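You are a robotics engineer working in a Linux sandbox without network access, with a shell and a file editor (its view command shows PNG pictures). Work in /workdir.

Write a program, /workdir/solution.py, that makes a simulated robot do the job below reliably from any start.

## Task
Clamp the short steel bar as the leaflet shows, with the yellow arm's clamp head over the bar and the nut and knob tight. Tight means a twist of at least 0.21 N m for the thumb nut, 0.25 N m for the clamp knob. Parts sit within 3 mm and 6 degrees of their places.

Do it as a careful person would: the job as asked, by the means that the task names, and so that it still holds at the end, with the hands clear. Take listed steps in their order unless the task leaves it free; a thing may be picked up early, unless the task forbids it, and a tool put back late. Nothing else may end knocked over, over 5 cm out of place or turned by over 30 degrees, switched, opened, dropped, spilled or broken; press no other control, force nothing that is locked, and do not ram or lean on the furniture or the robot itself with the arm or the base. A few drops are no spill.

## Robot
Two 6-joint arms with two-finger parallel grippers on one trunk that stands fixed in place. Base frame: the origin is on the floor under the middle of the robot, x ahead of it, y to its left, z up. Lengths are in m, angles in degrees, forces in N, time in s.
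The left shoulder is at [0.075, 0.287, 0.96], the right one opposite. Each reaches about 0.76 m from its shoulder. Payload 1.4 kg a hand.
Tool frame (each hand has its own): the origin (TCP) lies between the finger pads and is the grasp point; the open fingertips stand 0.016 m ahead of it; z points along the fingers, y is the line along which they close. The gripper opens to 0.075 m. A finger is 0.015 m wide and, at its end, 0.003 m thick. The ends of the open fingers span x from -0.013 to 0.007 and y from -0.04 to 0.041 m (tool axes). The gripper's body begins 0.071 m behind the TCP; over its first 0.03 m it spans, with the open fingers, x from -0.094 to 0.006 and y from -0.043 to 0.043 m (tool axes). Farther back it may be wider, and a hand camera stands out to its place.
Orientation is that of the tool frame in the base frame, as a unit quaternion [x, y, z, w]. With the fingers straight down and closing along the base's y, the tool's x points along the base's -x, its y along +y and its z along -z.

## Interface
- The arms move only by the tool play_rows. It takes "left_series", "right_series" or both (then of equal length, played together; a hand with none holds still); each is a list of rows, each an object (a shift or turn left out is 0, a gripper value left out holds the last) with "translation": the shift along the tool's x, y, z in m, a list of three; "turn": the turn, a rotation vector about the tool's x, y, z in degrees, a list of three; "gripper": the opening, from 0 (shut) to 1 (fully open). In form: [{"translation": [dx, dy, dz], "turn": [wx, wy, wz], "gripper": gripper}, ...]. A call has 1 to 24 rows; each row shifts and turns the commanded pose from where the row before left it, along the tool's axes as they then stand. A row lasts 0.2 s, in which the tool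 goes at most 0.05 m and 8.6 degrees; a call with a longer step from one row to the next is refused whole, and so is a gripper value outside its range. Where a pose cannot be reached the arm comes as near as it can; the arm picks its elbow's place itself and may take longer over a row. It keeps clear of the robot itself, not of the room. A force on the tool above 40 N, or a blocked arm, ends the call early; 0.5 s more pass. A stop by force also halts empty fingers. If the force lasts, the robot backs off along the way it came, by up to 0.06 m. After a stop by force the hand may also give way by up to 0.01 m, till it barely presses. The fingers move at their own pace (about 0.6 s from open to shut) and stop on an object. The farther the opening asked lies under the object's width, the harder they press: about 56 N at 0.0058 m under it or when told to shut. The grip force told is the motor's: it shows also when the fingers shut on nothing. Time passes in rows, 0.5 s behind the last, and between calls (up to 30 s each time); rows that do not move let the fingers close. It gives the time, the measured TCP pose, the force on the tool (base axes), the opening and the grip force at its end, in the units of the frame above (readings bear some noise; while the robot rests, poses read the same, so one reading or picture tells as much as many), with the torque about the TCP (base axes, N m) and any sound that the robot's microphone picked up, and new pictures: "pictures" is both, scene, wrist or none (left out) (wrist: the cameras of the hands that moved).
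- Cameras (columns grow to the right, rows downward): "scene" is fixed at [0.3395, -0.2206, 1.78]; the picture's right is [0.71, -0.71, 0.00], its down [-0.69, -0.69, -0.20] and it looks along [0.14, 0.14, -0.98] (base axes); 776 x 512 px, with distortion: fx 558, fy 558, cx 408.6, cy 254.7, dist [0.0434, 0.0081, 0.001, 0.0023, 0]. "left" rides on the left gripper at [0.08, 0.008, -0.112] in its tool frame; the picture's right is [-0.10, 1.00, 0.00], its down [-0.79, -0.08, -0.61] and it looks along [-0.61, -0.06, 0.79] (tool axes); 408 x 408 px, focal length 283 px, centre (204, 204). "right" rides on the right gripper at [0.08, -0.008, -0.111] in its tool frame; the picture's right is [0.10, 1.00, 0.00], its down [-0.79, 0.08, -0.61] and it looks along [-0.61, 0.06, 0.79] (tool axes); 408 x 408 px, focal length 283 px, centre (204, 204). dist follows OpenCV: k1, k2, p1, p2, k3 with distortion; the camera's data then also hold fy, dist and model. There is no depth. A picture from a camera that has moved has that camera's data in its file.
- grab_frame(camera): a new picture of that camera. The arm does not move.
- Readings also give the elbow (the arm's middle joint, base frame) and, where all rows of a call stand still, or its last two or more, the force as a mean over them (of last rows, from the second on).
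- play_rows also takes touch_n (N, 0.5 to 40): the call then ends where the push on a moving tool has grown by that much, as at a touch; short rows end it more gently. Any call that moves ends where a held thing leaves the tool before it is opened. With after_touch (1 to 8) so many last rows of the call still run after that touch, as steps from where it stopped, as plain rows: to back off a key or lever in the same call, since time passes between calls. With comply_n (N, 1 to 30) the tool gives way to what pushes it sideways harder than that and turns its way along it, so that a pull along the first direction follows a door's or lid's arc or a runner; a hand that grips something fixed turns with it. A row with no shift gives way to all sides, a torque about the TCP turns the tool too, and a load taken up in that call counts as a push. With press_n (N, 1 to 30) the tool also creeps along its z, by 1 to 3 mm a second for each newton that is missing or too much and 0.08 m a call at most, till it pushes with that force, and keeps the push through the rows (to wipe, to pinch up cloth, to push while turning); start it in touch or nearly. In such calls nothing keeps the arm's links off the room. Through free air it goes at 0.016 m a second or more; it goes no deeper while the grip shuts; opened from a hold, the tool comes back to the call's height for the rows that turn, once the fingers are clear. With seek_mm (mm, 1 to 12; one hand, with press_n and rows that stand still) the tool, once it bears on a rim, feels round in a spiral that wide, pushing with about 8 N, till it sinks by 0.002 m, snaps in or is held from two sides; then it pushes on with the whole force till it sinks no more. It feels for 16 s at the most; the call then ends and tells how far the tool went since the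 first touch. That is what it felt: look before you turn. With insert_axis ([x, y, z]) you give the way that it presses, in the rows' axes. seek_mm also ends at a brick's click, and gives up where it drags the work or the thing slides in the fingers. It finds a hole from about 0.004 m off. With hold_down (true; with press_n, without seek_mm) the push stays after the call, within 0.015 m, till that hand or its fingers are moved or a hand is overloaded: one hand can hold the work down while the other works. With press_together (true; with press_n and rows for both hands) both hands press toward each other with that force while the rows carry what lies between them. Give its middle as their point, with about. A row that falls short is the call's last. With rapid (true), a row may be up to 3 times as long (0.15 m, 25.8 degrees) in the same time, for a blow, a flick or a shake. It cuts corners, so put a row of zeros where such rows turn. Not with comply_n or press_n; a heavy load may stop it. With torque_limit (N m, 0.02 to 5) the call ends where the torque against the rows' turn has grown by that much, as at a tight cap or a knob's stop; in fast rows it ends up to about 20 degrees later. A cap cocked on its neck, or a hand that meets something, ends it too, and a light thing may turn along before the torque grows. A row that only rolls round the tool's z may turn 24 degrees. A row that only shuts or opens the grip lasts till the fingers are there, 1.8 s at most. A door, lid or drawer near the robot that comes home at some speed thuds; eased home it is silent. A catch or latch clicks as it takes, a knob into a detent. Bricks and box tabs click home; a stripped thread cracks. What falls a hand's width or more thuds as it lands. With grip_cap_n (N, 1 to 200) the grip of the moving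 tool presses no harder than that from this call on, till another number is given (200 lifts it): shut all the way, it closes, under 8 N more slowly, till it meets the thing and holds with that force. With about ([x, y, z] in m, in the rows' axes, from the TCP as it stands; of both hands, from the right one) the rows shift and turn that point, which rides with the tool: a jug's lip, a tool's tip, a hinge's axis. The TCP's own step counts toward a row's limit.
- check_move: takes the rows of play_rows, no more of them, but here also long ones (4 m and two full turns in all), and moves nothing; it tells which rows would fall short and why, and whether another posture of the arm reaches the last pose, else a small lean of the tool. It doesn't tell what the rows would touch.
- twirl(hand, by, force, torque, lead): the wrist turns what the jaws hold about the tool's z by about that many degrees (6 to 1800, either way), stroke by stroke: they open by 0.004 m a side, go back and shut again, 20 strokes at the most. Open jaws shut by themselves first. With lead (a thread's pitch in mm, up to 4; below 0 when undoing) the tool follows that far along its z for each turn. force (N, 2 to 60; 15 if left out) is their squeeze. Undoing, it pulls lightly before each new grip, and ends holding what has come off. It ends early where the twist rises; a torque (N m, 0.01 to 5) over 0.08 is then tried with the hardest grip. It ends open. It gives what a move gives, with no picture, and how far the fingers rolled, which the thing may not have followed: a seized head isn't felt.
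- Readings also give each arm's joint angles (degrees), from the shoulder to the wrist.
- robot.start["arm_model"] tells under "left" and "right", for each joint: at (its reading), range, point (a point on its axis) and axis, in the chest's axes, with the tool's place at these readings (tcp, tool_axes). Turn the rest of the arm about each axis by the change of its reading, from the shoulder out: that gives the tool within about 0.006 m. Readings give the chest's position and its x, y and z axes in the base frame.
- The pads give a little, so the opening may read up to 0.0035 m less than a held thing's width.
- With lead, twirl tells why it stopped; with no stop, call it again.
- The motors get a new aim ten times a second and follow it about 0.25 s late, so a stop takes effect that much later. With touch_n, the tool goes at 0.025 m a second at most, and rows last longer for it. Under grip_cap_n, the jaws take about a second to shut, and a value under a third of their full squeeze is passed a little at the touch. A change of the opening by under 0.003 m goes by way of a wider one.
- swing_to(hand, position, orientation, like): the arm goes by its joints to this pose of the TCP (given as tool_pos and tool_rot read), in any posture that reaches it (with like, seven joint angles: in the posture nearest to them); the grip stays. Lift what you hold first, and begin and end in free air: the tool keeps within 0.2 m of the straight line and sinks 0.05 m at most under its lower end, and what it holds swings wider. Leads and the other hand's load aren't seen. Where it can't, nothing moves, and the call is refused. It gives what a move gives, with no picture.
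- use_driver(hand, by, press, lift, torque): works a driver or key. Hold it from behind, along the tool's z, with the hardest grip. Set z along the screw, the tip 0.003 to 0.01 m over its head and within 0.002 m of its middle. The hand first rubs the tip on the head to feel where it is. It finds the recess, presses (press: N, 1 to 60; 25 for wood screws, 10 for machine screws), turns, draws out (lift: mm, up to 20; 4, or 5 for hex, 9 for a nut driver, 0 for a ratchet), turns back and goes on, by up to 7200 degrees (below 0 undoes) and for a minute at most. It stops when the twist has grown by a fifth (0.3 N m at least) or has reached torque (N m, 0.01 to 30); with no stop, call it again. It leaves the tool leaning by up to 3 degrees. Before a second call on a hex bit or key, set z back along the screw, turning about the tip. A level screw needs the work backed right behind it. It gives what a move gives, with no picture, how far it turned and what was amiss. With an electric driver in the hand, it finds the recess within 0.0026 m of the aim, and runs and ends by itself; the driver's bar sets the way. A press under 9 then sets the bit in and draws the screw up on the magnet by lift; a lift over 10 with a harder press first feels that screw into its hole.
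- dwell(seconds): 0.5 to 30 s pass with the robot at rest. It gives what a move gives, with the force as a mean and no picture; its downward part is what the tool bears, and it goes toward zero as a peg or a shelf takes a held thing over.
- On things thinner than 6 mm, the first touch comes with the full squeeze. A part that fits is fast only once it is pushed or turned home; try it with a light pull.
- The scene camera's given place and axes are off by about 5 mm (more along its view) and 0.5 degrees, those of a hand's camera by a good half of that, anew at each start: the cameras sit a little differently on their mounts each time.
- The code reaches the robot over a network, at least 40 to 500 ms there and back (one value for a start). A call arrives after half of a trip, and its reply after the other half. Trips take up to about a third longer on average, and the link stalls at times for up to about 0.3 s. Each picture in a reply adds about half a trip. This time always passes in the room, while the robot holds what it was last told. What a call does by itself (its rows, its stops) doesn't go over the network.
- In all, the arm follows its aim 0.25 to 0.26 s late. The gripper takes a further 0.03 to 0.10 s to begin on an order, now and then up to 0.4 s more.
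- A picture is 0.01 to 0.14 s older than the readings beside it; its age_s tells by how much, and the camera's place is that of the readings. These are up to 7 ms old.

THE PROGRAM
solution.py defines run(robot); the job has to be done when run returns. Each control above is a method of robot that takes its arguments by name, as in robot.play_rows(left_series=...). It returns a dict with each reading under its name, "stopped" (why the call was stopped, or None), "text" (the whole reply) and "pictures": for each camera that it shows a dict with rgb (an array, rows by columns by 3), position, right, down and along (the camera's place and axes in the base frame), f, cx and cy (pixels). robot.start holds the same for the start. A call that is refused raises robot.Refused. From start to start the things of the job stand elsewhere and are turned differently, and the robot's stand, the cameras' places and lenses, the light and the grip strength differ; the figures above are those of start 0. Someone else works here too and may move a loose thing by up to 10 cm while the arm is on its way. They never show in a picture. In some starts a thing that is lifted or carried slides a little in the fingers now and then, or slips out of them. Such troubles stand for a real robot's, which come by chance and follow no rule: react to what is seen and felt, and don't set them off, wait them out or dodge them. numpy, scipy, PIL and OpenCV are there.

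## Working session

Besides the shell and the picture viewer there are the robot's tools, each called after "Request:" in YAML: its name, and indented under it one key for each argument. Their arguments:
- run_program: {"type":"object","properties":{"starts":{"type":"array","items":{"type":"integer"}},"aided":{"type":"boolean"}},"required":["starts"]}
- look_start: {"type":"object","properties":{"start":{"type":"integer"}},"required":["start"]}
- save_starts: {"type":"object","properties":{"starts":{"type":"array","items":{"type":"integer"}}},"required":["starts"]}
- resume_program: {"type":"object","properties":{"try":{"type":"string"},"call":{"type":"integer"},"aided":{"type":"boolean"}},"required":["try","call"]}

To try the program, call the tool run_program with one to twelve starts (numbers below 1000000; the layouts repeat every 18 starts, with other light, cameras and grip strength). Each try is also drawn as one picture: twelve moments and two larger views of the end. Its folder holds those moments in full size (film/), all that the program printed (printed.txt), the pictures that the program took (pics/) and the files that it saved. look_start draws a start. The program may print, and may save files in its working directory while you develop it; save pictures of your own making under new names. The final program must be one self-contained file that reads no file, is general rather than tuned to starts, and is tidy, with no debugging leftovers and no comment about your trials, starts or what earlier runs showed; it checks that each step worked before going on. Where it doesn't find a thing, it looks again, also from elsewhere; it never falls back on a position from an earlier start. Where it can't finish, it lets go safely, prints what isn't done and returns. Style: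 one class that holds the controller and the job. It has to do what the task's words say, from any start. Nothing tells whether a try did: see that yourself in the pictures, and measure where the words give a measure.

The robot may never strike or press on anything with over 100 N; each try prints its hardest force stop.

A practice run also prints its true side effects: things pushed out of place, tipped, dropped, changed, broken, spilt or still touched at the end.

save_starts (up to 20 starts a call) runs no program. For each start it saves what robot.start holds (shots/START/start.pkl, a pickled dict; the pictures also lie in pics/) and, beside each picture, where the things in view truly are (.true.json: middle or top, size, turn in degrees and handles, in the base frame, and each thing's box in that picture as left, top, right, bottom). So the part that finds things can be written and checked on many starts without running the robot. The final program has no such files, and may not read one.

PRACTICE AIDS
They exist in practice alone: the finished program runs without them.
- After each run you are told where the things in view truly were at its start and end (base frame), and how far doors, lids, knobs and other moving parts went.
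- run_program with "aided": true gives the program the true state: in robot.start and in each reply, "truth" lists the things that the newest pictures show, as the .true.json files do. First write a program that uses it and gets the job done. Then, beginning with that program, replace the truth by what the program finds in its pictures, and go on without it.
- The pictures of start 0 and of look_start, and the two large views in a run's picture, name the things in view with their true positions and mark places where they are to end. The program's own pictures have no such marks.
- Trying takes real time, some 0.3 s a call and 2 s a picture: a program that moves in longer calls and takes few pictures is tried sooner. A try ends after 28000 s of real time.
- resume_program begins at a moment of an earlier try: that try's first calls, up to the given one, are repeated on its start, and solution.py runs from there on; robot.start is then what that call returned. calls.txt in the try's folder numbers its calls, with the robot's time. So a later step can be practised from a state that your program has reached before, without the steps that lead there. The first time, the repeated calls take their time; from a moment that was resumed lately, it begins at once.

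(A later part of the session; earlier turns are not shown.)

```bash
cd /workdir && cat src/a_geom.py src/b_shapes.py
```

```text
"""Builds the bar clamp as its leaflet shows.

Lengths are in mm and angles in degrees.  A pose is a 4 x 4 matrix; a twist is a small turn followed
by a small shift, six numbers in the axes of the pose that it changes.
"""
from contextlib import suppress
from functools import partial
from itertools import takewhile
from types import SimpleNamespace as Record

import cv2
import numpy as np
from numpy.linalg import inv, norm
from scipy.ndimage import gaussian_filter1d
from scipy.optimize import least_squares
from scipy.spatial import ConvexHull
from scipy.spatial.transform import Rotation

X, Y, Z = np.eye(3)


# ---------------------------------------------------------------- poses

def pose(turn=(0, 0, 0), at=(0, 0, 0)):
    """A pose from a rotation (matrix or vector) and a place."""
    T = np.eye(4)
    T[:3, :3] = turn if np.ndim(turn) == 2 else cv2.Rodrigues(np.radians(np.array(turn, float)))[0]
    T[:3, 3] = at
    return T


def shift(x=0.0, y=0.0, z=0.0):
    return pose(at=(x, y, z))


def twisted(T, twist):
    return T @ pose(twist[:3], twist[3:])


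def twist_between(A, B):
    D = inv(A) @ B
    return np.r_[Rotation.from_matrix(D[:3, :3]).as_rotvec(degrees=True), D[:3, 3]]


def carry(T, points):
    """Points given in the frame T, or in each of a stack of frames."""
    turned_points = np.asarray(points, float) @ np.swapaxes(T[..., :3, :3], -1, -2)
    return turned_points + (T[:3, 3] if T.ndim == 2 else T[..., None, :3, 3])


def adjoint(T):
    """Takes twists in the axes of T to the axes that T is given in."""
    R = T[:3, :3]
    return np.block([[R, np.zeros((3, 3))], [np.radians(np.cross(T[:3, 3], R.T).T), R]])


def spread(turn, move, about=np.eye(4)):
    """The covariance of a twist that scatters so much in the axes of the pose `about`."""
    A = adjoint(about)
    return A @ np.diag(np.r_[np.ones(3) * turn, np.ones(3) * move] ** 2) @ A.T


def heading(vector):
    return np.degrees(np.arctan2(vector[1], vector[0]))


def wrapped(angle, period=360):
    return (angle + period / 2) % period - period / 2


def about(axis, angle):
    """A clockwise turn round the upright axis of a pose."""
    return axis @ pose(Z * -angle) @ inv(axis)


def lattice(*axes):
    return np.stack(np.meshgrid(*axes, indexing="ij"), -1).reshape(-1, len(axes)).astype(float)


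# ---------------------------------------------------------------- convex solids

def solid(corners, colour, step=3.0):
    """The hull of some corners, with its faces and with points along its edges."""
    corners = np.asarray(corners, float)
    hull = ConvexHull(corners)
    _, first, face = np.unique(hull.equations.round(4) + 0.0, axis=0, return_index=True, return_inverse=True)
    face = face.ravel()
    points, tangents, sides = [], [], []
    for i, (triangle, neighbours) in enumerate(zip(hull.simplices, hull.neighbors)):
        for k, j in enumerate(neighbours):
            if face[i] < face[j]:
                a, b = corners[np.delete(triangle, k)]
                n = max(1, round(norm(b - a) / step))
                points += [a + (b - a) * (m + 0.5) / n for m in range(n)]
                tangents += [(b - a) / norm(b - a)] * n
                sides += [(face[i], face[j])] * n
    planes, sides = hull.equations[first], np.array(sides)
    middle = (corners.min(0) + corners.max(0)) / 2
    return Record(corners=corners, colour=colour, planes=planes, middle=middle, half=corners.max(0) - middle,
                  radius=norm(corners - middle, axis=1).max(), points=np.array(points),
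                  tangents=np.array(tangents), sides=sides,
                  sharp=(planes[sides[:, 0], :3] * planes[sides[:, 1], :3]).sum(1) < 0.85)


def box(xs, ys, zs, colour, step=3.0):
    return solid(lattice(xs, ys, zs), colour, step)


def turned(profile, colour, at=(0, 0), lying=False, facets=24):
    """A round solid from (radius, height) pairs, upright or lying along y."""
    angle = np.arange(facets) * 2 * np.pi / facets
    corners = np.vstack([np.c_[at[0] + 1.005 * r * np.cos(angle), at[1] + 1.005 * r * np.sin(angle),
                               np.full(facets, h)] for r, h in profile])
    return solid(corners[:, [0, 2, 1]] if lying else corners, colour, 2.5)


def disc(radius, height, colour, at=(0, 0)):
    """A flat round mark, as the mouth of a hole."""
    return turned([(radius, height - 0.3), (radius, height + 0.05)], colour, at, facets=16)


def cast(bodies, rays):
    """Follows rays from the camera into (solids, pose) pairs: depth, colour and normal of the first hit."""
    depth = np.full(len(rays), np.inf)
    colours = np.full(len(rays), "", object)
    normals = np.zeros((len(rays), 3))
    length = norm(rays, axis=1)
    for solids, T in bodies:
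        eye, local = inv(T)[:3, 3], rays @ T[:3, :3]
        for s in solids:
            to = s.middle - eye
            near = np.flatnonzero(to @ to - (np.maximum(local @ to, 0) / length) ** 2 < s.radius ** 2)
            if len(near):
                slope = local[near] @ s.planes[:, :3].T + 1e-12
                reach = -(s.planes[:, :3] @ eye + s.planes[:, 3]) / slope
                entries = np.where(slope < 0, reach, -np.inf)
                entry = entries.max(1)
                hit = (entry < np.where(slope > 0, reach, np.inf).min(1)) & (entry > 1) & (entry < depth[near])
                depth[near[hit]], colours[near[hit]] = entry[hit], s.colour
                normals[near[hit]] = s.planes[entries[hit].argmax(1), :3] @ T[:3, :3].T
    return depth, colours, normals


def room(points, bodies):
    """How far points lie outside the boxes round the solids of (solids, pose) pairs; 90 at the most."""
    flat, least = np.float32(points.reshape(-1, 3).T.copy()), np.full(points.size // 3, 90, np.float32)
    for solids, T in bodies if points.size else []:
        back = np.float32(inv(T))
        local = back[:3, :3] @ flat + back[:3, 3:]
        for s in solids:
            middle, half = np.float32(s.middle)[:, None], np.float32(s.half)[:, None]
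            beyond = np.abs(local - middle) - half
            most = beyond.max(0)
            near = np.flatnonzero(most < least)
            outside = np.maximum(beyond.take(near, 1), 0)
            least[near] = np.minimum(least[near], np.sqrt((outside * outside).sum(0)) + np.minimum(most[near], 0))
    return least.reshape(points.shape[:-1])
# ---------------------------------------------------------------- what the things look like
# The fixture's frame lies on the table under the clamp head's working place: x along the bridge, y toward it.
# A part's frame lies in the middle of its underside.

COLOURS = {"": (70, 85, 64), "plate": (95, 88, 73), "red": (138, 38, 20), "yellow": (175, 150, 8),
           "white": (175, 160, 135), "dark": (42, 40, 36), "steel": (140, 135, 113), "wood": (122, 88, 50),
           "blue": (30, 60, 100), "orange": (185, 70, 20), "brass": (150, 110, 30), "cherry": (170, 43, 26),
           "hand": (45, 43, 40), "finger": (55, 52, 48), "hole": (0, 0, 0)}
PLATE_TOP, PARKED, PIN_HOLE, DOWEL, STUD = 12, -131, 115.2, -78, -110
HANDLE = (0, 55, 92)
STOP_TOP, HOLDER_TOP, CRADLE, VEES = 38, 32, 7.7, 30.4


def fixture_solids():
    solids = [box((-190, 90), (-135, 135), (0, PLATE_TOP), "plate", 4),
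              box((-142.6, -57.7), (-115.3, -95.4), (11, 12.1), "dark"),
              turned([(3.5, 11), (3.5, 25), (2.5, 26)], "steel", (0, DOWEL), facets=16),
              turned([(3.85, 11), (3.85, 46), (2.85, 47)], "steel", (0, STUD), facets=16),
              box((-190, 90), (100.1, 130.3), (78.6, 104), "red", 4), disc(4.5, 104, "hole", (0, PIN_HOLE))]
    solids += [box(xs, (100.1, 130.3), (11, 79.6), "red", 4) for xs in ((-190, -160.3), (60.3, 90))]
    for x, y in lattice((-172.5, 72.5), (-117.5, 70)):
        solids += [turned([(8.3, 11), (8.3, 13)], "white", (x, y), facets=16),
                   solid([(x + 6.7 * np.cos(a), y + 6.7 * np.sin(a), z)
                          for a in np.radians(np.arange(40, 400, 60)) for z in (12, 17.6)], "dark")]
    for side in (-1, 1):
        solids.append(box((24.3 * side, 27.9 * side), (99.9, 130.5), (79.6, 104.2), "white"))
        for y in (-38, 38):
            solids += [box((23.15 * side, 27.8 * side), (y - 17.7, y + 17.7), (11, 16.4), "plate"),
                       box((-27.8, 27.8), (y + 13.15 * side, y + 17.7 * side), (11, 16.4), "plate")]
    return solids


def carriage_solids(x=0):
    return [box((x - 23.9, x + 23.9), (91.5, 139), (71, 116.2), "yellow"), disc(4.5, 116.2, "hole", (x, PIN_HOLE)),
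            box((x - 11.4, x + 11.4), (10, 100), (79.5, 101.4), "yellow"),
            turned([(19.8, 72.8), (19.8, 104.5)], "yellow", (x, 0), facets=32),
            turned([(11.85, 103.5), (11.85, 115.3), (10.35, 116.8)], "steel", (x, 0)), disc(8.4, 116.8, "hole", (x, 0))]


def finger_solids(opening, colour, pad=0):
    """Both fingers in the tool's frame, made thicker all round by `pad`."""
    levels = [(16.3 + pad, -6, 5.3, 3), (-13.3, -27.7, 7.6, 6.6), (-49.9, -45, 11.6, 17.7), (-70, -60, 14, 24)]
    return [solid([(x, side * (opening / 2 + y), z) for z, back, front, thick in pair
                   for x in (back - pad, front + pad) for y in (-pad, thick + pad)], colour, 2 + 50 * pad)
            for side in (-1, 1) for pair in zip(levels, levels[1:])]


FIXTURE, CARRIAGE = fixture_solids(), carriage_solids()
BENCH = [box((-2000, 2000), (-2000, 2000), (-100, 0), "", 2000)]
TRUNK = [box((-300, x), ys, (791, z), "hand", 2000)
         for x, ys, z in ((155, (-419, 419), 859), (100, (245, 335), 1020), (100, (-335, -245), 1020))]
HAND = [box((-100, 115), (-70, 70), (-260, 20), "", 2000)]
STAGING = [(-75, -65), (-135, -75), (-165, -55), (-245, -110), (-330, -50), (145, -85), (145, 60)]
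PALM = [box((-100, 14), (-75, 75), (-105, -63), "hand", 200)]
PAD = np.array([-1.5, 0, 8])
LEANS = range(-180, 180, 5)


def hand_balls(opening):
    """Balls (x, y, z, radius) that take in a hand with its camera and wrist, in the tool's frame."""
    fingers = [(x, side * (opening / 2 + thick / 2), z, radius)
               for z, back, front, thick, radius in ((15, -4.5, 4, 3, 2), (8, -10, 4.5, 4, 3), (0, -15, 4, 5, 4),
                                                     (-12, -23, 4, 7, 6), (-25, -28, 4, 11, 9), (-40, -33, 3, 15, 13))
               for x in np.linspace(back, front, 3) for side in (-1, 1)]
    fingers += [(x, side * (opening / 2 + 11), -57, 14) for x in range(-78, 6, 20) for side in (-1, 1)]
    palm = [(*p, 18) for p in lattice(range(-80, 0, 24), (-28, 0, 28), (-80,))]
    stalk = [(x, 0, -120, 13) for x in (15, 40, 62)] + [(87, y, -120, 15) for y in (-7, 7)]
    wrist = [(-44, 0, z, radius) for z, radius in ((-115, 36), (-150, 44), (-190, 48), (-235, 48))]
    return np.array(fingers + palm + stalk + wrist)


def grip(point, closing, lean, width):
    """A way to hold a part: the pads at a point, closing along a heading or end to end, the fingers at a lean."""
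    across = X * 90 if closing == "ends" else Z * (closing - 90)
    tool = pose(across, point) @ pose(Y * (180 - lean)) @ pose(at=-PAD)
    return Record(tool=tool, lean=lean, width=width, point=np.array(point, float))


def kind(colour, weight, solids, rests, styles, spin=None, reversible=False):
    """A kind of part: the ways it can lie on a level face, and the ways to hold it.

    It looks the same after a half turn, after any turn about its axis `spin`, and upside down if it is reversible."""
    corners = np.vstack([s.corners for s in solids])
    low, high = corners.min(0), corners.max(0)
    middle = pose(at=(low + high) / 2)
    turns = [pose(), pose(Z * 180)] if spin is None else [pose(spin * angle) for angle in range(0, 360, 10)]
    turns = np.array([middle @ turn @ pose(X * flip) @ inv(middle) for flip in (0, 180)[:1 + reversible] for turn in turns])
    rests = [shift(z=-carry(pose(turn), corners)[:, 2].min()) @ pose(turn) for turn in rests]
    grips = [grip(point, closing, lean, width) for point, closing, width in styles for lean in LEANS]
    return Record(colour=colour, weight=weight, solids=solids, turns=turns, rests=rests, grips=grips, corners=corners,
                  tools=turns @ np.reshape([g.tool for g in grips], (-1, 1, 4, 4)), middle=middle[:3, 3], size=high - low,
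                  coloured=[s for s in solids if s.colour == colour], round=spin is Z, contrast=0.5 if colour == "steel" else 1)


def part_kinds():
    vee = [solid([(side * x, y, z) for y in (-12.2, 12.2)
                  for x, z in ((0, 0.5), (22.2, 0.5), (22.2, 29.9), (17.6, 29.9), (0, 12.3))], "blue", 2) for side in (-1, 1)]
    stop = [box((-14, 14), (-32, 32), (0, 26), "orange", 2)] + [disc(4.9, z, "hole", (0, y)) for y in (-16, 16) for z in (0.25, 26)]
    nut = [turned([(13.7, 4.2), (13.7, 15)], "brass"), turned([(8.6, 0), (8.6, 4.5)], "brass"),
           disc(4.4, 15, "hole"), disc(4.6, 0.25, "hole")]
    bar = [turned([(11.7, -60), (12.7, -59), (12.7, 59), (11.7, 60)], "steel", (0, 12.5), lying=True)]
    pin = [turned([(9.8, 30), (10.8, 31), (10.8, 48), (8.8, 50)], "cherry"),
           turned([(2.9, 0), (3.9, 1.5), (3.9, 31)], "steel", facets=16)]
    ram = [turned([(6, 0), (7, 1), (7, 71), (6, 72)], "steel", facets=16)]
    knob = [turned([(20, 0), (20, 20)], "dark", facets=32), turned([(18.8, 19), (18.8, 27.3)], "dark", facets=32),
            disc(12.5, 0.25, "hole")]
    cradle = [box((-6.3, 6.3), (-35, 35), (0, 4), "wood")]
    for ys in ((-46, -34), (34, 46)):
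        cradle += [box(xs, ys, (0, top), "wood") for xs, top in (((-19, -11), 12), ((-11, 11), 7.5), ((11, 19), 12))]
    upright, side, end, over = 0 * X, X * 90, Y * 90, X * 180
    return {"vee block": kind("blue", 1.8, vee, [upright, side, end, over],
                              [((0, 0, 18), 0, 45), ((0, 0, 13), 0, 45), ((14, 0, 18), 90, 25), ((-14, 0, 18), 90, 25)]),
            "end stop": kind("orange", 2.0, stop, [upright, side, end],
                             [((0, 0, 15), 0, 28), ((0, 16, 17), 0, 28), ((0, -16, 17), 0, 28), ((0, 0, 17), 90, 64)],
                             reversible=True),
            "thumb nut": kind("brass", 0.6, nut, [upright, side, over],
                              [((0, 0, z), 0, 27) for z in (11.5, 15, 3.5)] + [((0, 0, 7.5), "ends", 15)], Z),
            "steel bar": kind("steel", 4.5, bar, [upright], [((0, 0, 12.5), 0, 25)], Y, reversible=True),
            "index pin": kind("cherry", 0.3, pin, [side, over, upright],
                              [((0, 0, z), 0, 22) for z in (43, 37)] + [((0, 0, 25), "ends", 50)], Z),
            "ram": kind("steel", 0.8, ram, [side, upright], [((0, y, 66), 0, 14) for y in (0, 4)], Z, reversible=True),
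            "clamp knob": kind("dark", 0.6, knob, [upright, side, over],
                               [((0, 0, z), 0, 40) for z in (14, 24)] + [((0, 0, 13.6), "ends", 27)], Z),
            "holder": kind("wood", 0, [box((-50, 50), (-16, 16), (0, HOLDER_TOP), "wood")], [upright], []),
            "cradle": kind("wood", 0, cradle, [upright], [])}


def restings(kind, rests, point, step):
    """The poses of a part that lies in one of some ways over a point of a level face, its heading in steps."""
    for rest in rests:
        upright = abs(rest[2, 2]) > 0.9
        for yaw in [0] if kind.round and upright else range(0, 180 if upright else 360, step):
            where = pose(Z * yaw) @ rest
            yield shift(*(point - carry(where, kind.middle))[:2], point[2]) @ where
```

```bash
cd /workdir && cat src/c_fit.py src/d_arm.py
```

```text
# ---------------------------------------------------------------- fitting shapes to pictures

EDGE_NOISE = 1.0  # pixels
SIZE_NOISE = 0.2  # mm that a body may look larger or smaller than it is, and so nearer or farther


def view_of(picture):
    """A picture with its lens distortion taken out, and the camera's pose as the robot tells it."""
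    f, centre = picture["f"], np.array([picture["cx"], picture["cy"]]) - 0.5
    rgb = np.ascontiguousarray(picture["rgb"])
    if "dist" in picture:
        lens = np.array([[f, 0, centre[0]], [0, picture["fy"], centre[1]], [0, 0, 1]])
        plain = np.array([[f, 0, centre[0]], [0, f, centre[1]], [0, 0, 1]])
        rgb = cv2.undistort(rgb, lens, np.array(picture["dist"], float), None, plain)
    axes = Rotation.from_matrix(np.c_[picture["right"], picture["down"], picture["along"]]).as_matrix()
    return Record(rgb=cv2.GaussianBlur(rgb.astype(np.float32), (0, 0), 0.6), f=f, centre=centre,
                  size=np.array(rgb.shape[1::-1]), told=pose(axes, 1000 * np.array(picture["position"])))


def project(view, points):
    return points[..., :2] / np.maximum(points[..., 2:], 1) * view.f + view.centre


def rays_through(view, pixels):
    return np.c_[(pixels - view.centre) / view.f, np.ones(len(pixels))]


def within(view, pixels, margin=0):
    return ((pixels >= margin) & (pixels <= view.size - 1 - margin)).all(-1)


def sample(image, pixels):
    pixels = pixels.astype(np.float32)
    return cv2.remap(image, pixels[..., 0], pixels[..., 1], cv2.INTER_LINEAR, borderMode=cv2.BORDER_REPLICATE)


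def tone(rgb):
    """Log colour as brightness, red against green, and blue against both."""
    return np.log(rgb + 12) @ np.array([[0.5, 1.2, -0.5], [0.6, -1.2, -0.5], [0.2, 0.0, 1.0]], np.float32)


def flow(view, T, points):
    """Pixels of a body's points, and how they move with a twist of the body."""
    c = carry(T, points)
    lens = np.zeros((len(c), 2, 3))
    lens[:, 0, 0] = lens[:, 1, 1] = view.f / c[:, 2]
    lens[:, :, 2] = -view.f * c[:, :2] / c[:, 2:] ** 2
    along = lens @ T[:3, :3]
    return project(view, c), np.concatenate([np.radians(np.cross(points[:, None], along)), along], 2)


def outline(view, solids, T, others, up):
    """The edge points of a body that a camera can see, with the step of colour to expect at each."""
    eye = inv(T)[:3, 3]
    keep = []
    for s in solids:
        facing = (s.planes[:, :3] @ eye + s.planes[:, 3] > 0)[s.sides]
        keep.append((facing[:, 0] != facing[:, 1]) | (s.sharp & facing[:, 0]))
    index = np.flatnonzero(np.concatenate(keep))
    points, tangents = (np.vstack([getattr(s, k) for s in solids])[index] for k in ("points", "tangents"))
    c = carry(T, points)
    pixels = project(view, c)
    along = project(view, carry(T, points + tangents)) - pixels
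    ok = np.flatnonzero((c[:, 2] > 20) & within(view, pixels, 4) & (norm(along, axis=1) * c[:, 2] > 0.2 * view.f))
    index, points, c, pixels, along = index[ok], points[ok], c[ok], pixels[ok], along[ok]
    across = along[:, ::-1] * (1, -1) / norm(along, axis=1)[:, None]
    probes = np.vstack([pixels + k * across for k in (0, -1, 1, -3, 3)])
    depth, colours, normals = cast([(solids, T)] + others, rays_through(view, probes))
    colours, light = colours.reshape(5, -1), (normals @ up).reshape(5, -1)
    light[colours == ""] = 1
    shades = np.array([COLOURS[k] for k in colours[1:3].ravel()]).reshape(2, -1, 3) * (0.55 + 0.45 * light[1:3, :, None])
    shades = tone(np.where((colours[1:3] == "hole")[..., None], 0.35 * shades[::-1], shades))
    step = shades[1] - shades[0]
    step[(colours[1] == colours[2]) | (colours[1:3] == "hole").any(0), 1:] = 0
    normals = normals.reshape(5, -1, 3)
    grazing = ((normals[1:3] * c).sum(2) > -0.4 * norm(c, axis=1)) & (colours[1:3] != "")
    unsure = (norm(step, axis=1) < 0.2) | (grazing | np.isin(colours[1:3], ("steel", "finger"))).any(0)
    step[norm(step, axis=1) < 0.2] = X
    ok = ((depth[:len(c)] > c[:, 2] - 0.8) & ~(colours == "hand").any(0)
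          & ((colours[1] != colours[2]) | ((normals[1] * normals[2]).sum(1) < 0.8)))
    return Record(index=index[ok], points=points[ok], across=across[ok], unsure=unsure[ok],
                  step=step[ok], colours=colours[1:3, ok],
                  weight=np.minimum(1, norm(along[ok], axis=1) * 0.75))


def likeness(steps, expected, unsure):
    """From 0 to 1: how well steps of colour that are seen agree with those expected."""
    size = norm(steps, axis=-1)
    trust = np.where(norm(expected[..., 1:], axis=-1, keepdims=True) > 0.15, np.float32([0.25, 1, 1]), np.float32([1, 0.5, 0.5]))
    steps, expected = steps * trust, expected * trust
    cosine = (steps * expected).sum(-1) / (norm(steps, axis=-1) * norm(expected, axis=-1) + 1e-6)
    cosine = np.where(unsure, np.maximum(np.maximum(cosine, -0.85 * cosine), 0.7), np.maximum(cosine, 0.3))
    return cosine ** 3 * size ** 2 / (size ** 2 + 0.12 ** 2)


def edges_near(view, edge, pixels, reach):
    """Looks across each edge point for steps in the picture: their offsets and their likeness."""
    offsets = np.arange(-reach - 2, reach + 2.01, 0.5)
    line = pixels[:, None] + offsets[:, None] * edge.across[:, None]
    beside = edge.across[:, None, ::-1] * (1, -1)
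    profile = sum(sample(view.rgb, line + k * beside) for k in (-1.2, 0, 1.2)) / 3
    slope = norm(profile[:, 4:] - profile[:, :-4], axis=2)
    before, peak, after = slope[:, :-2], slope[:, 1:-1], slope[:, 2:]
    tones = tone(profile)
    score = likeness(tones[:, 6:] - tones[:, :-6], edge.step[:, None], edge.unsure[:, None])
    score *= (peak > before) & (peak >= after)
    found = offsets[3:-3] + 0.25 * np.clip((after - before) / (2 * peak - before - after + 1e-9), -1, 1)
    best = np.argsort(-score, 1)[:, :max(2, int(reach // 2))]
    return np.take_along_axis(found, best, 1), np.take_along_axis(score, best, 1)


def refine(view, edge, T, prior, firmness, widths):
    """Draws a body's edges onto those in the picture, looking less and less widely."""
    for width in widths:
        pixels, motion = flow(view, T, edge.points)
        J = np.einsum("ni,nij->nj", edge.across, motion)
        found, score = edges_near(view, edge, pixels, np.ceil(2.5 * width))
        off, twist = twist_between(prior, T), np.zeros(6)
        away = edge.points.mean(0) - inv(T)[:3, 3]
        depth = np.r_[0, 0, 0, away] * SIZE_NOISE / norm(edge.points.std(0))
        for _ in range(4):
            miss = found - (J @ twist)[:, None]
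            belief = score * np.exp(-0.5 * (miss / width) ** 2)
            total = belief.sum(1)
            aim = (belief * found).sum(1) / (total + 1e-9)
            weight = edge.weight * total / (total + 0.25)
            info = (J.T * weight) @ J / (EDGE_NOISE * max(1, width)) ** 2
            pull = (J.T * weight) @ aim / (EDGE_NOISE * max(1, width)) ** 2
            blur = np.eye(6) - np.outer(info @ depth, depth) / (1 + depth @ info @ depth)
            info, pull = blur @ info, blur @ pull
            twist = np.linalg.solve(info + firmness, pull - firmness @ off)
        T = twisted(T, twist)
    off = off + twist
    matched = edge.weight @ belief.max(1)
    return Record(pose=T, info=info, matched=matched, share=matched / edge.weight.sum(), edge=edge,
                  merit=matched - off @ firmness @ off, aim=aim - J @ twist, weight=weight)


def likely_poses(view, edge, T, covariance, count):
    """Tries many poses round T against a blurred chart of the picture's edges and gives the best few."""
    pick = np.unique(np.linspace(0, len(edge.points) - 1, 300).astype(int))
    pixels, motion = flow(view, T, edge.points[pick])
    tones = cv2.resize(tone(view.rgb), None, fx=0.5, fy=0.5, interpolation=cv2.INTER_AREA)
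    low = np.maximum((pixels.min(0) / 2 - 40).astype(int), 0)
    high = (pixels.max(0) / 2 + 40).astype(int)
    slopes = [cv2.Sobel(tones[low[1]:high[1], low[0]:high[0]], -1, *d, ksize=1) for d in ((1, 0), (0, 1))]
    sector = np.round(np.arctan2(edge.across[pick, 1], edge.across[pick, 0]) / (np.pi / 6))
    trend = np.sign(edge.step[pick]) * (np.abs(edge.step[pick]) > (0.35, 0.18, 0.3))
    _, first, kind = np.unique(np.c_[sector % 12, trend, edge.unsure[pick]], axis=0, return_index=True,
                               return_inverse=True)
    charts = []
    for k in pick[first]:
        cos, sin = edge.across[k].tolist()
        steps, side = cos * slopes[0] + sin * slopes[1], cos * slopes[1] - sin * slopes[0]
        power = (steps ** 2).sum(2)
        chart = likeness(steps, edge.step[k].astype(np.float32), edge.unsure[k]) \
            * (power / (power + (side ** 2).sum(2) + 1e-6)) ** 3
        chart = cv2.GaussianBlur(cv2.dilate(chart.astype(np.float32), np.ones((3, 3))), (0, 0), 1.0)
        charts.append(np.pad(chart - cv2.blur(chart, (15, 15)) * 0.7, 1))
    charts, firmness = np.array(charts), inv(covariance)

    def merit(twists):
        at = ((pixels + np.einsum("nij,kj->kni", motion, twists, optimize=True)) / 2 - low + 1.25).astype(int)
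        at = np.clip(at, 0, np.array(charts.shape[:0:-1]) - 1)
        return charts[kind.ravel(), at[..., 1], at[..., 0]] @ edge.weight[pick] \
            - 0.3 * ((twists @ firmness) * twists).sum(1)

    draw, root = np.random.default_rng(0), np.linalg.cholesky(covariance)
    twists = 1.3 * draw.standard_normal((4000, 6)) @ root.T
    grain = np.linalg.cholesky(inv(firmness + np.einsum("nij,nik->jk", motion, motion) / len(pick) / 3 ** 2))
    twists = twists[np.argsort(-merit(twists))[:40]]
    for scale in (1, 0.8, 0.6, 0.4):
        tries = twists[:, None] + scale * draw.standard_normal((40, 30, 6)) @ grain.T
        tries[:, 0] = twists
        twists = tries[np.arange(40), merit(tries.reshape(-1, 6)).reshape(40, 30).argmax(1)]
    chosen = []
    for twist in twists[np.argsort(-merit(twists))]:
        if len(chosen) < count and all(norm(motion @ (twist - other), axis=1).mean() > 3 for other in chosen):
            chosen.append(twist)
    return [twisted(T, twist) for twist in chosen]


def fit(view, solids, prior, covariance, others, up, search=0):
    """The pose of a body in the camera's axes, near a prior one; None if too little of it is in view."""
    edge, firmness = outline(view, solids, prior, others, up), inv(covariance)
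    if len(edge.points) < 8:
        return None
    starts = [prior] + (likely_poses(view, edge, prior, covariance, search) if search else [])
    best = max((refine(view, edge, T, prior, firmness, (4, 2.5, 1.5, 1)) for T in starts), key=lambda r: r.merit)
    edge = outline(view, solids, best.pose, others, up)
    if len(edge.points) < 8:
        return None
    return refine(view, edge, best.pose, prior, firmness, (2, 1.2, 0.8))


# ---------------------------------------------------------------- telling things by colour

# Ranges of red against green and of blue against both.  They overlap, since gloss washes each paint toward grey.
HUES = {"table": (-0.6, -0.125, -0.35, 0.2), "grey": (-0.125, 0.3, -0.35, 0.25), "blue": (-2, 0, 0.2, 2),
        "red": (0.6, 3, -1.2, 0), "cherry": (0.6, 3, -2, 0), "orange": (0.46, 1.2, -3, -0.25),
        "yellow": (-0.2, 0.5, -4, -0.9), "brass": (-0.05, 0.6, -1.5, -0.72), "wood": (0.02, 0.55, -0.8, -0.28)}


def colour_masks(view):
    """Which pixels show which colour; the grey of the gripper at the picture's lower edge sets the balance."""
    tones = tone(view.rgb)
    red, blue = np.moveaxis(tones[..., 1:] - np.median(tones[-40:, 130:-130, 1:], axis=(0, 1)), 2, 0)
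    masks = {name: (a < red) & (red <= b) & (c < blue) & (blue <= d) for name, (a, b, c, d) in HUES.items()}
    ground = np.median(tones[..., 0][masks["table"]]) if masks["table"].sum() > 500 else np.median(tones[..., 0])
    masks["dark"] = (masks["grey"] | masks["table"]) & (tones[..., 0] < ground - 0.7)
    masks["bright"] = masks["grey"] & (tones[..., 0] > ground + 0.6)
    masks["steel"] = masks["grey"]
    return masks


def silhouette(view, bodies, grow=0):
    """The pixels that (solids, pose) pairs cover."""
    mask = np.zeros(view.size[::-1], np.uint8)
    for solids, T in bodies:
        for s in solids:
            corners = carry(T, s.points if len(s.points) > 24 else s.corners)
            if (corners[:, 2] > 10).sum() > 2:
                pixels = np.clip(project(view, corners[corners[:, 2] > 10]), -5000, 5000)
                cv2.fillConvexPoly(mask, cv2.convexHull(pixels.round().astype(np.int32)), 1)
    return cv2.dilate(mask, np.ones((2 * grow + 1,) * 2, np.uint8)) > 0


def on_level(view, camera, pixels, height):
    """Where the rays through pixels meet a level plane; far away for those that rise."""
    rays = rays_through(view, pixels) @ camera[:3, :3].T
    return camera[:3, 3] + rays * ((height - camera[2, 3]) / np.minimum(rays[:, 2:], -1e-3))


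def guess_fixture(view, masks, camera):
    """The level pose that lays the red bridge, the yellow arm and the grey plate best on their colours, and how well."""
    rows, columns = np.nonzero(masks["red"])
    seeds = np.unique((on_level(view, camera, np.c_[columns, rows], 95)[:, :2] / 10).round(), axis=0) * 10
    seeds = seeds[norm(seeds - camera[:2, 3], axis=1) < 700]
    if not len(seeds):
        return 0, None
    seeds = seeds[::1 + len(seeds) // 200]
    marks = [("red", 2, lattice(np.r_[-175, -90:90:25], (PIN_HOLE,), (92,))),
             ("red", -1, lattice(range(-175, 90, 40), (PIN_HOLE - 60, PIN_HOLE + 50), (104,))),
             ("yellow", 3, lattice((PARKED,), range(0, 130, 20), (92,))),
             ("grey", 0.5, lattice(range(-170, 90, 60), (-120, -70, -20), (PLATE_TOP,))),
             ("table", 0.5, lattice((-215, 115), range(-120, 90, 50), (0,)))]
    turns = np.array([pose(Z * yaw) @ shift(-x, -PIN_HOLE) for yaw in range(0, 360, 5) for x in (-70, 40)])
    poses = np.repeat(turns[None], len(seeds), 0)
    poses[..., :2, 3] += seeds[:, None]
    poses, score = poses.reshape(-1, 4, 4), 0
    for colour, weight, points in marks:
        chart = cv2.GaussianBlur(np.pad(masks[colour].astype(np.float32), 1), (0, 0), 2.5)
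        pixels = np.clip(project(view, carry(inv(camera) @ poses, points)) + 1.5, 0, view.size + 1).astype(int)
        score = score + weight * (chart[pixels[..., 1], pixels[..., 0]] * within(view, pixels - 1)).sum(1)
    return score.max(), poses[score.argmax()]
# ---------------------------------------------------------------- an arm's geometry

AXES = np.array([Z, Y, Y, Y, X, Z])
LINKS = np.array([(20, 0, 0), (0, 0, 264), (0, 0, 252.25), (0, 0, 73.7), (0, 0, 0), (44, 0, 166.4)])
SPINS = [np.pad(np.cross(np.eye(3), axis), (0, 1)) for axis in AXES]
REACHES = [pose(at=link) for link in LINKS]
SOFTNESS = np.degrees(1 / np.array([80, 80, 80, 14, 11, 10]))  # degrees that a joint gives for each N m
FRICTION = np.array([0.25, 0.9, 0.7, 0.6, 0.4, 0.35])  # degrees that a moving joint trails its aim
RANGES = np.array([(-140, 140), (-85, 115), (0, 158), (-72, 99), (-85, 85), (-115, 115)])


def frames(angles):
    """From the shoulder: the frame of each joint and, last, that of the tool; also for a stack of postures."""
    turn = np.radians(np.asarray(angles, float).T)[..., None, None]
    chain = [np.broadcast_to(np.eye(4), turn.shape[1:-2] + (4, 4))]
    for spin, link, angle in zip(SPINS, REACHES, turn):
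        chain.append(chain[-1] @ (np.eye(4) + np.sin(angle) * spin + (1 - np.cos(angle)) * (spin @ spin)) @ link)
    return np.array(chain)


def angles_for(T):
    """The joint angles for tool poses given from the shoulder; a pose out of reach gives a straight elbow."""
    x, z = T[..., :3, 0], T[..., :3, 2]
    wrist = T[..., :3, 3] - T[..., :3, :3] @ LINKS[5]
    swing = np.arctan2(wrist[..., 1], wrist[..., 0])
    out = np.stack([np.cos(swing), np.sin(swing), 0 * swing], -1)
    pitch = np.arctan2((z * out).sum(-1), z[..., 2]) % (2 * np.pi)
    upper, fore, short = LINKS[1:4, 2]
    r = (wrist * out).sum(-1) - LINKS[0, 0] - short * np.sin(pitch)
    h = wrist[..., 2] - short * np.cos(pitch)
    elbow = np.arccos(np.clip((r * r + h * h - upper ** 2 - fore ** 2) / (2 * upper * fore), -1, 1))
    lift = np.arctan2(r, h) - np.arctan2(fore * np.sin(elbow), upper + fore * np.cos(elbow))
    unrolled = np.cos(pitch)[..., None] * out - np.sin(pitch)[..., None] * Z
    return np.degrees(np.stack([swing, lift, elbow, pitch - lift - elbow, np.arcsin(np.cross(z, out)[..., 2]),
                                np.arctan2((np.cross(unrolled, x) * z).sum(-1), (unrolled * x).sum(-1))], -1))


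def off_body(tools):
    """How far tool poses, as the robot reads them, are from those that it refuses for meeting its own body."""
    balls = hand_balls(75)
    return (room(carry(tools, balls[:, :3]), [(TRUNK, np.eye(4))]) - balls[:, 3]).min(-1)


def jacobian(chain):
    """The twist of the tool for a degree of each joint."""
    tool = inv(chain[-1])
    return np.array([adjoint(tool @ joint)[:, :3] @ axis for joint, axis in zip(chain, AXES)]).T


def leverage(chain, force, torque=0 * Z):
    """The torque on each joint, in N m, of a force and a torque at the tool, both in the shoulder's axes."""
    axes, arms = np.einsum("nij,nj->ni", chain[:6, :3, :3], AXES), (chain[6, :3, 3] - chain[:6, :3, 3]) / 1000
    return (axes * (np.cross(arms, force) + torque)).sum(1)


def cheapest_way(costs, first, last):
    """The cost and the levels of the best way through a table of stations by levels, from one level to another."""
    levels = np.arange(costs.shape[1])
    climbs = np.abs(levels - levels[:, None])
    steps = np.where(climbs > 2, np.inf, 10.0 * climbs ** 2)
    total, ending = (np.array([row[min(k, end):max(k, end) + 1].sum() for k in levels])
                     for row, end in ((costs[0], first), (costs[-1], last)))
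    choices = []
    for row in costs[1:]:
        choices.append((total + steps).argmin(1))
        total = (total + steps).min(1) + row
    total += ending - costs[-1]
    way = [total.argmin()]
    for choice in reversed(choices):
        way.append(choice[way[-1]])
    return total.min(), way[::-1]


def rows_between(A, B):
    """As few rows as will take the tool from one pose to another."""
    whole = twist_between(A, B)
    count = 1 + int(max(norm(whole[:3]) / 8.4, norm(whole[3:]) / 49))
    poses = [twisted(A, whole * i / count) for i in range(count + 1)]
    twists = [twist_between(*pair) for pair in zip(poses, poses[1:])]
    return [{"turn": twist[:3].tolist(), "translation": (twist[3:] / 1000).tolist()} for twist in twists]
```

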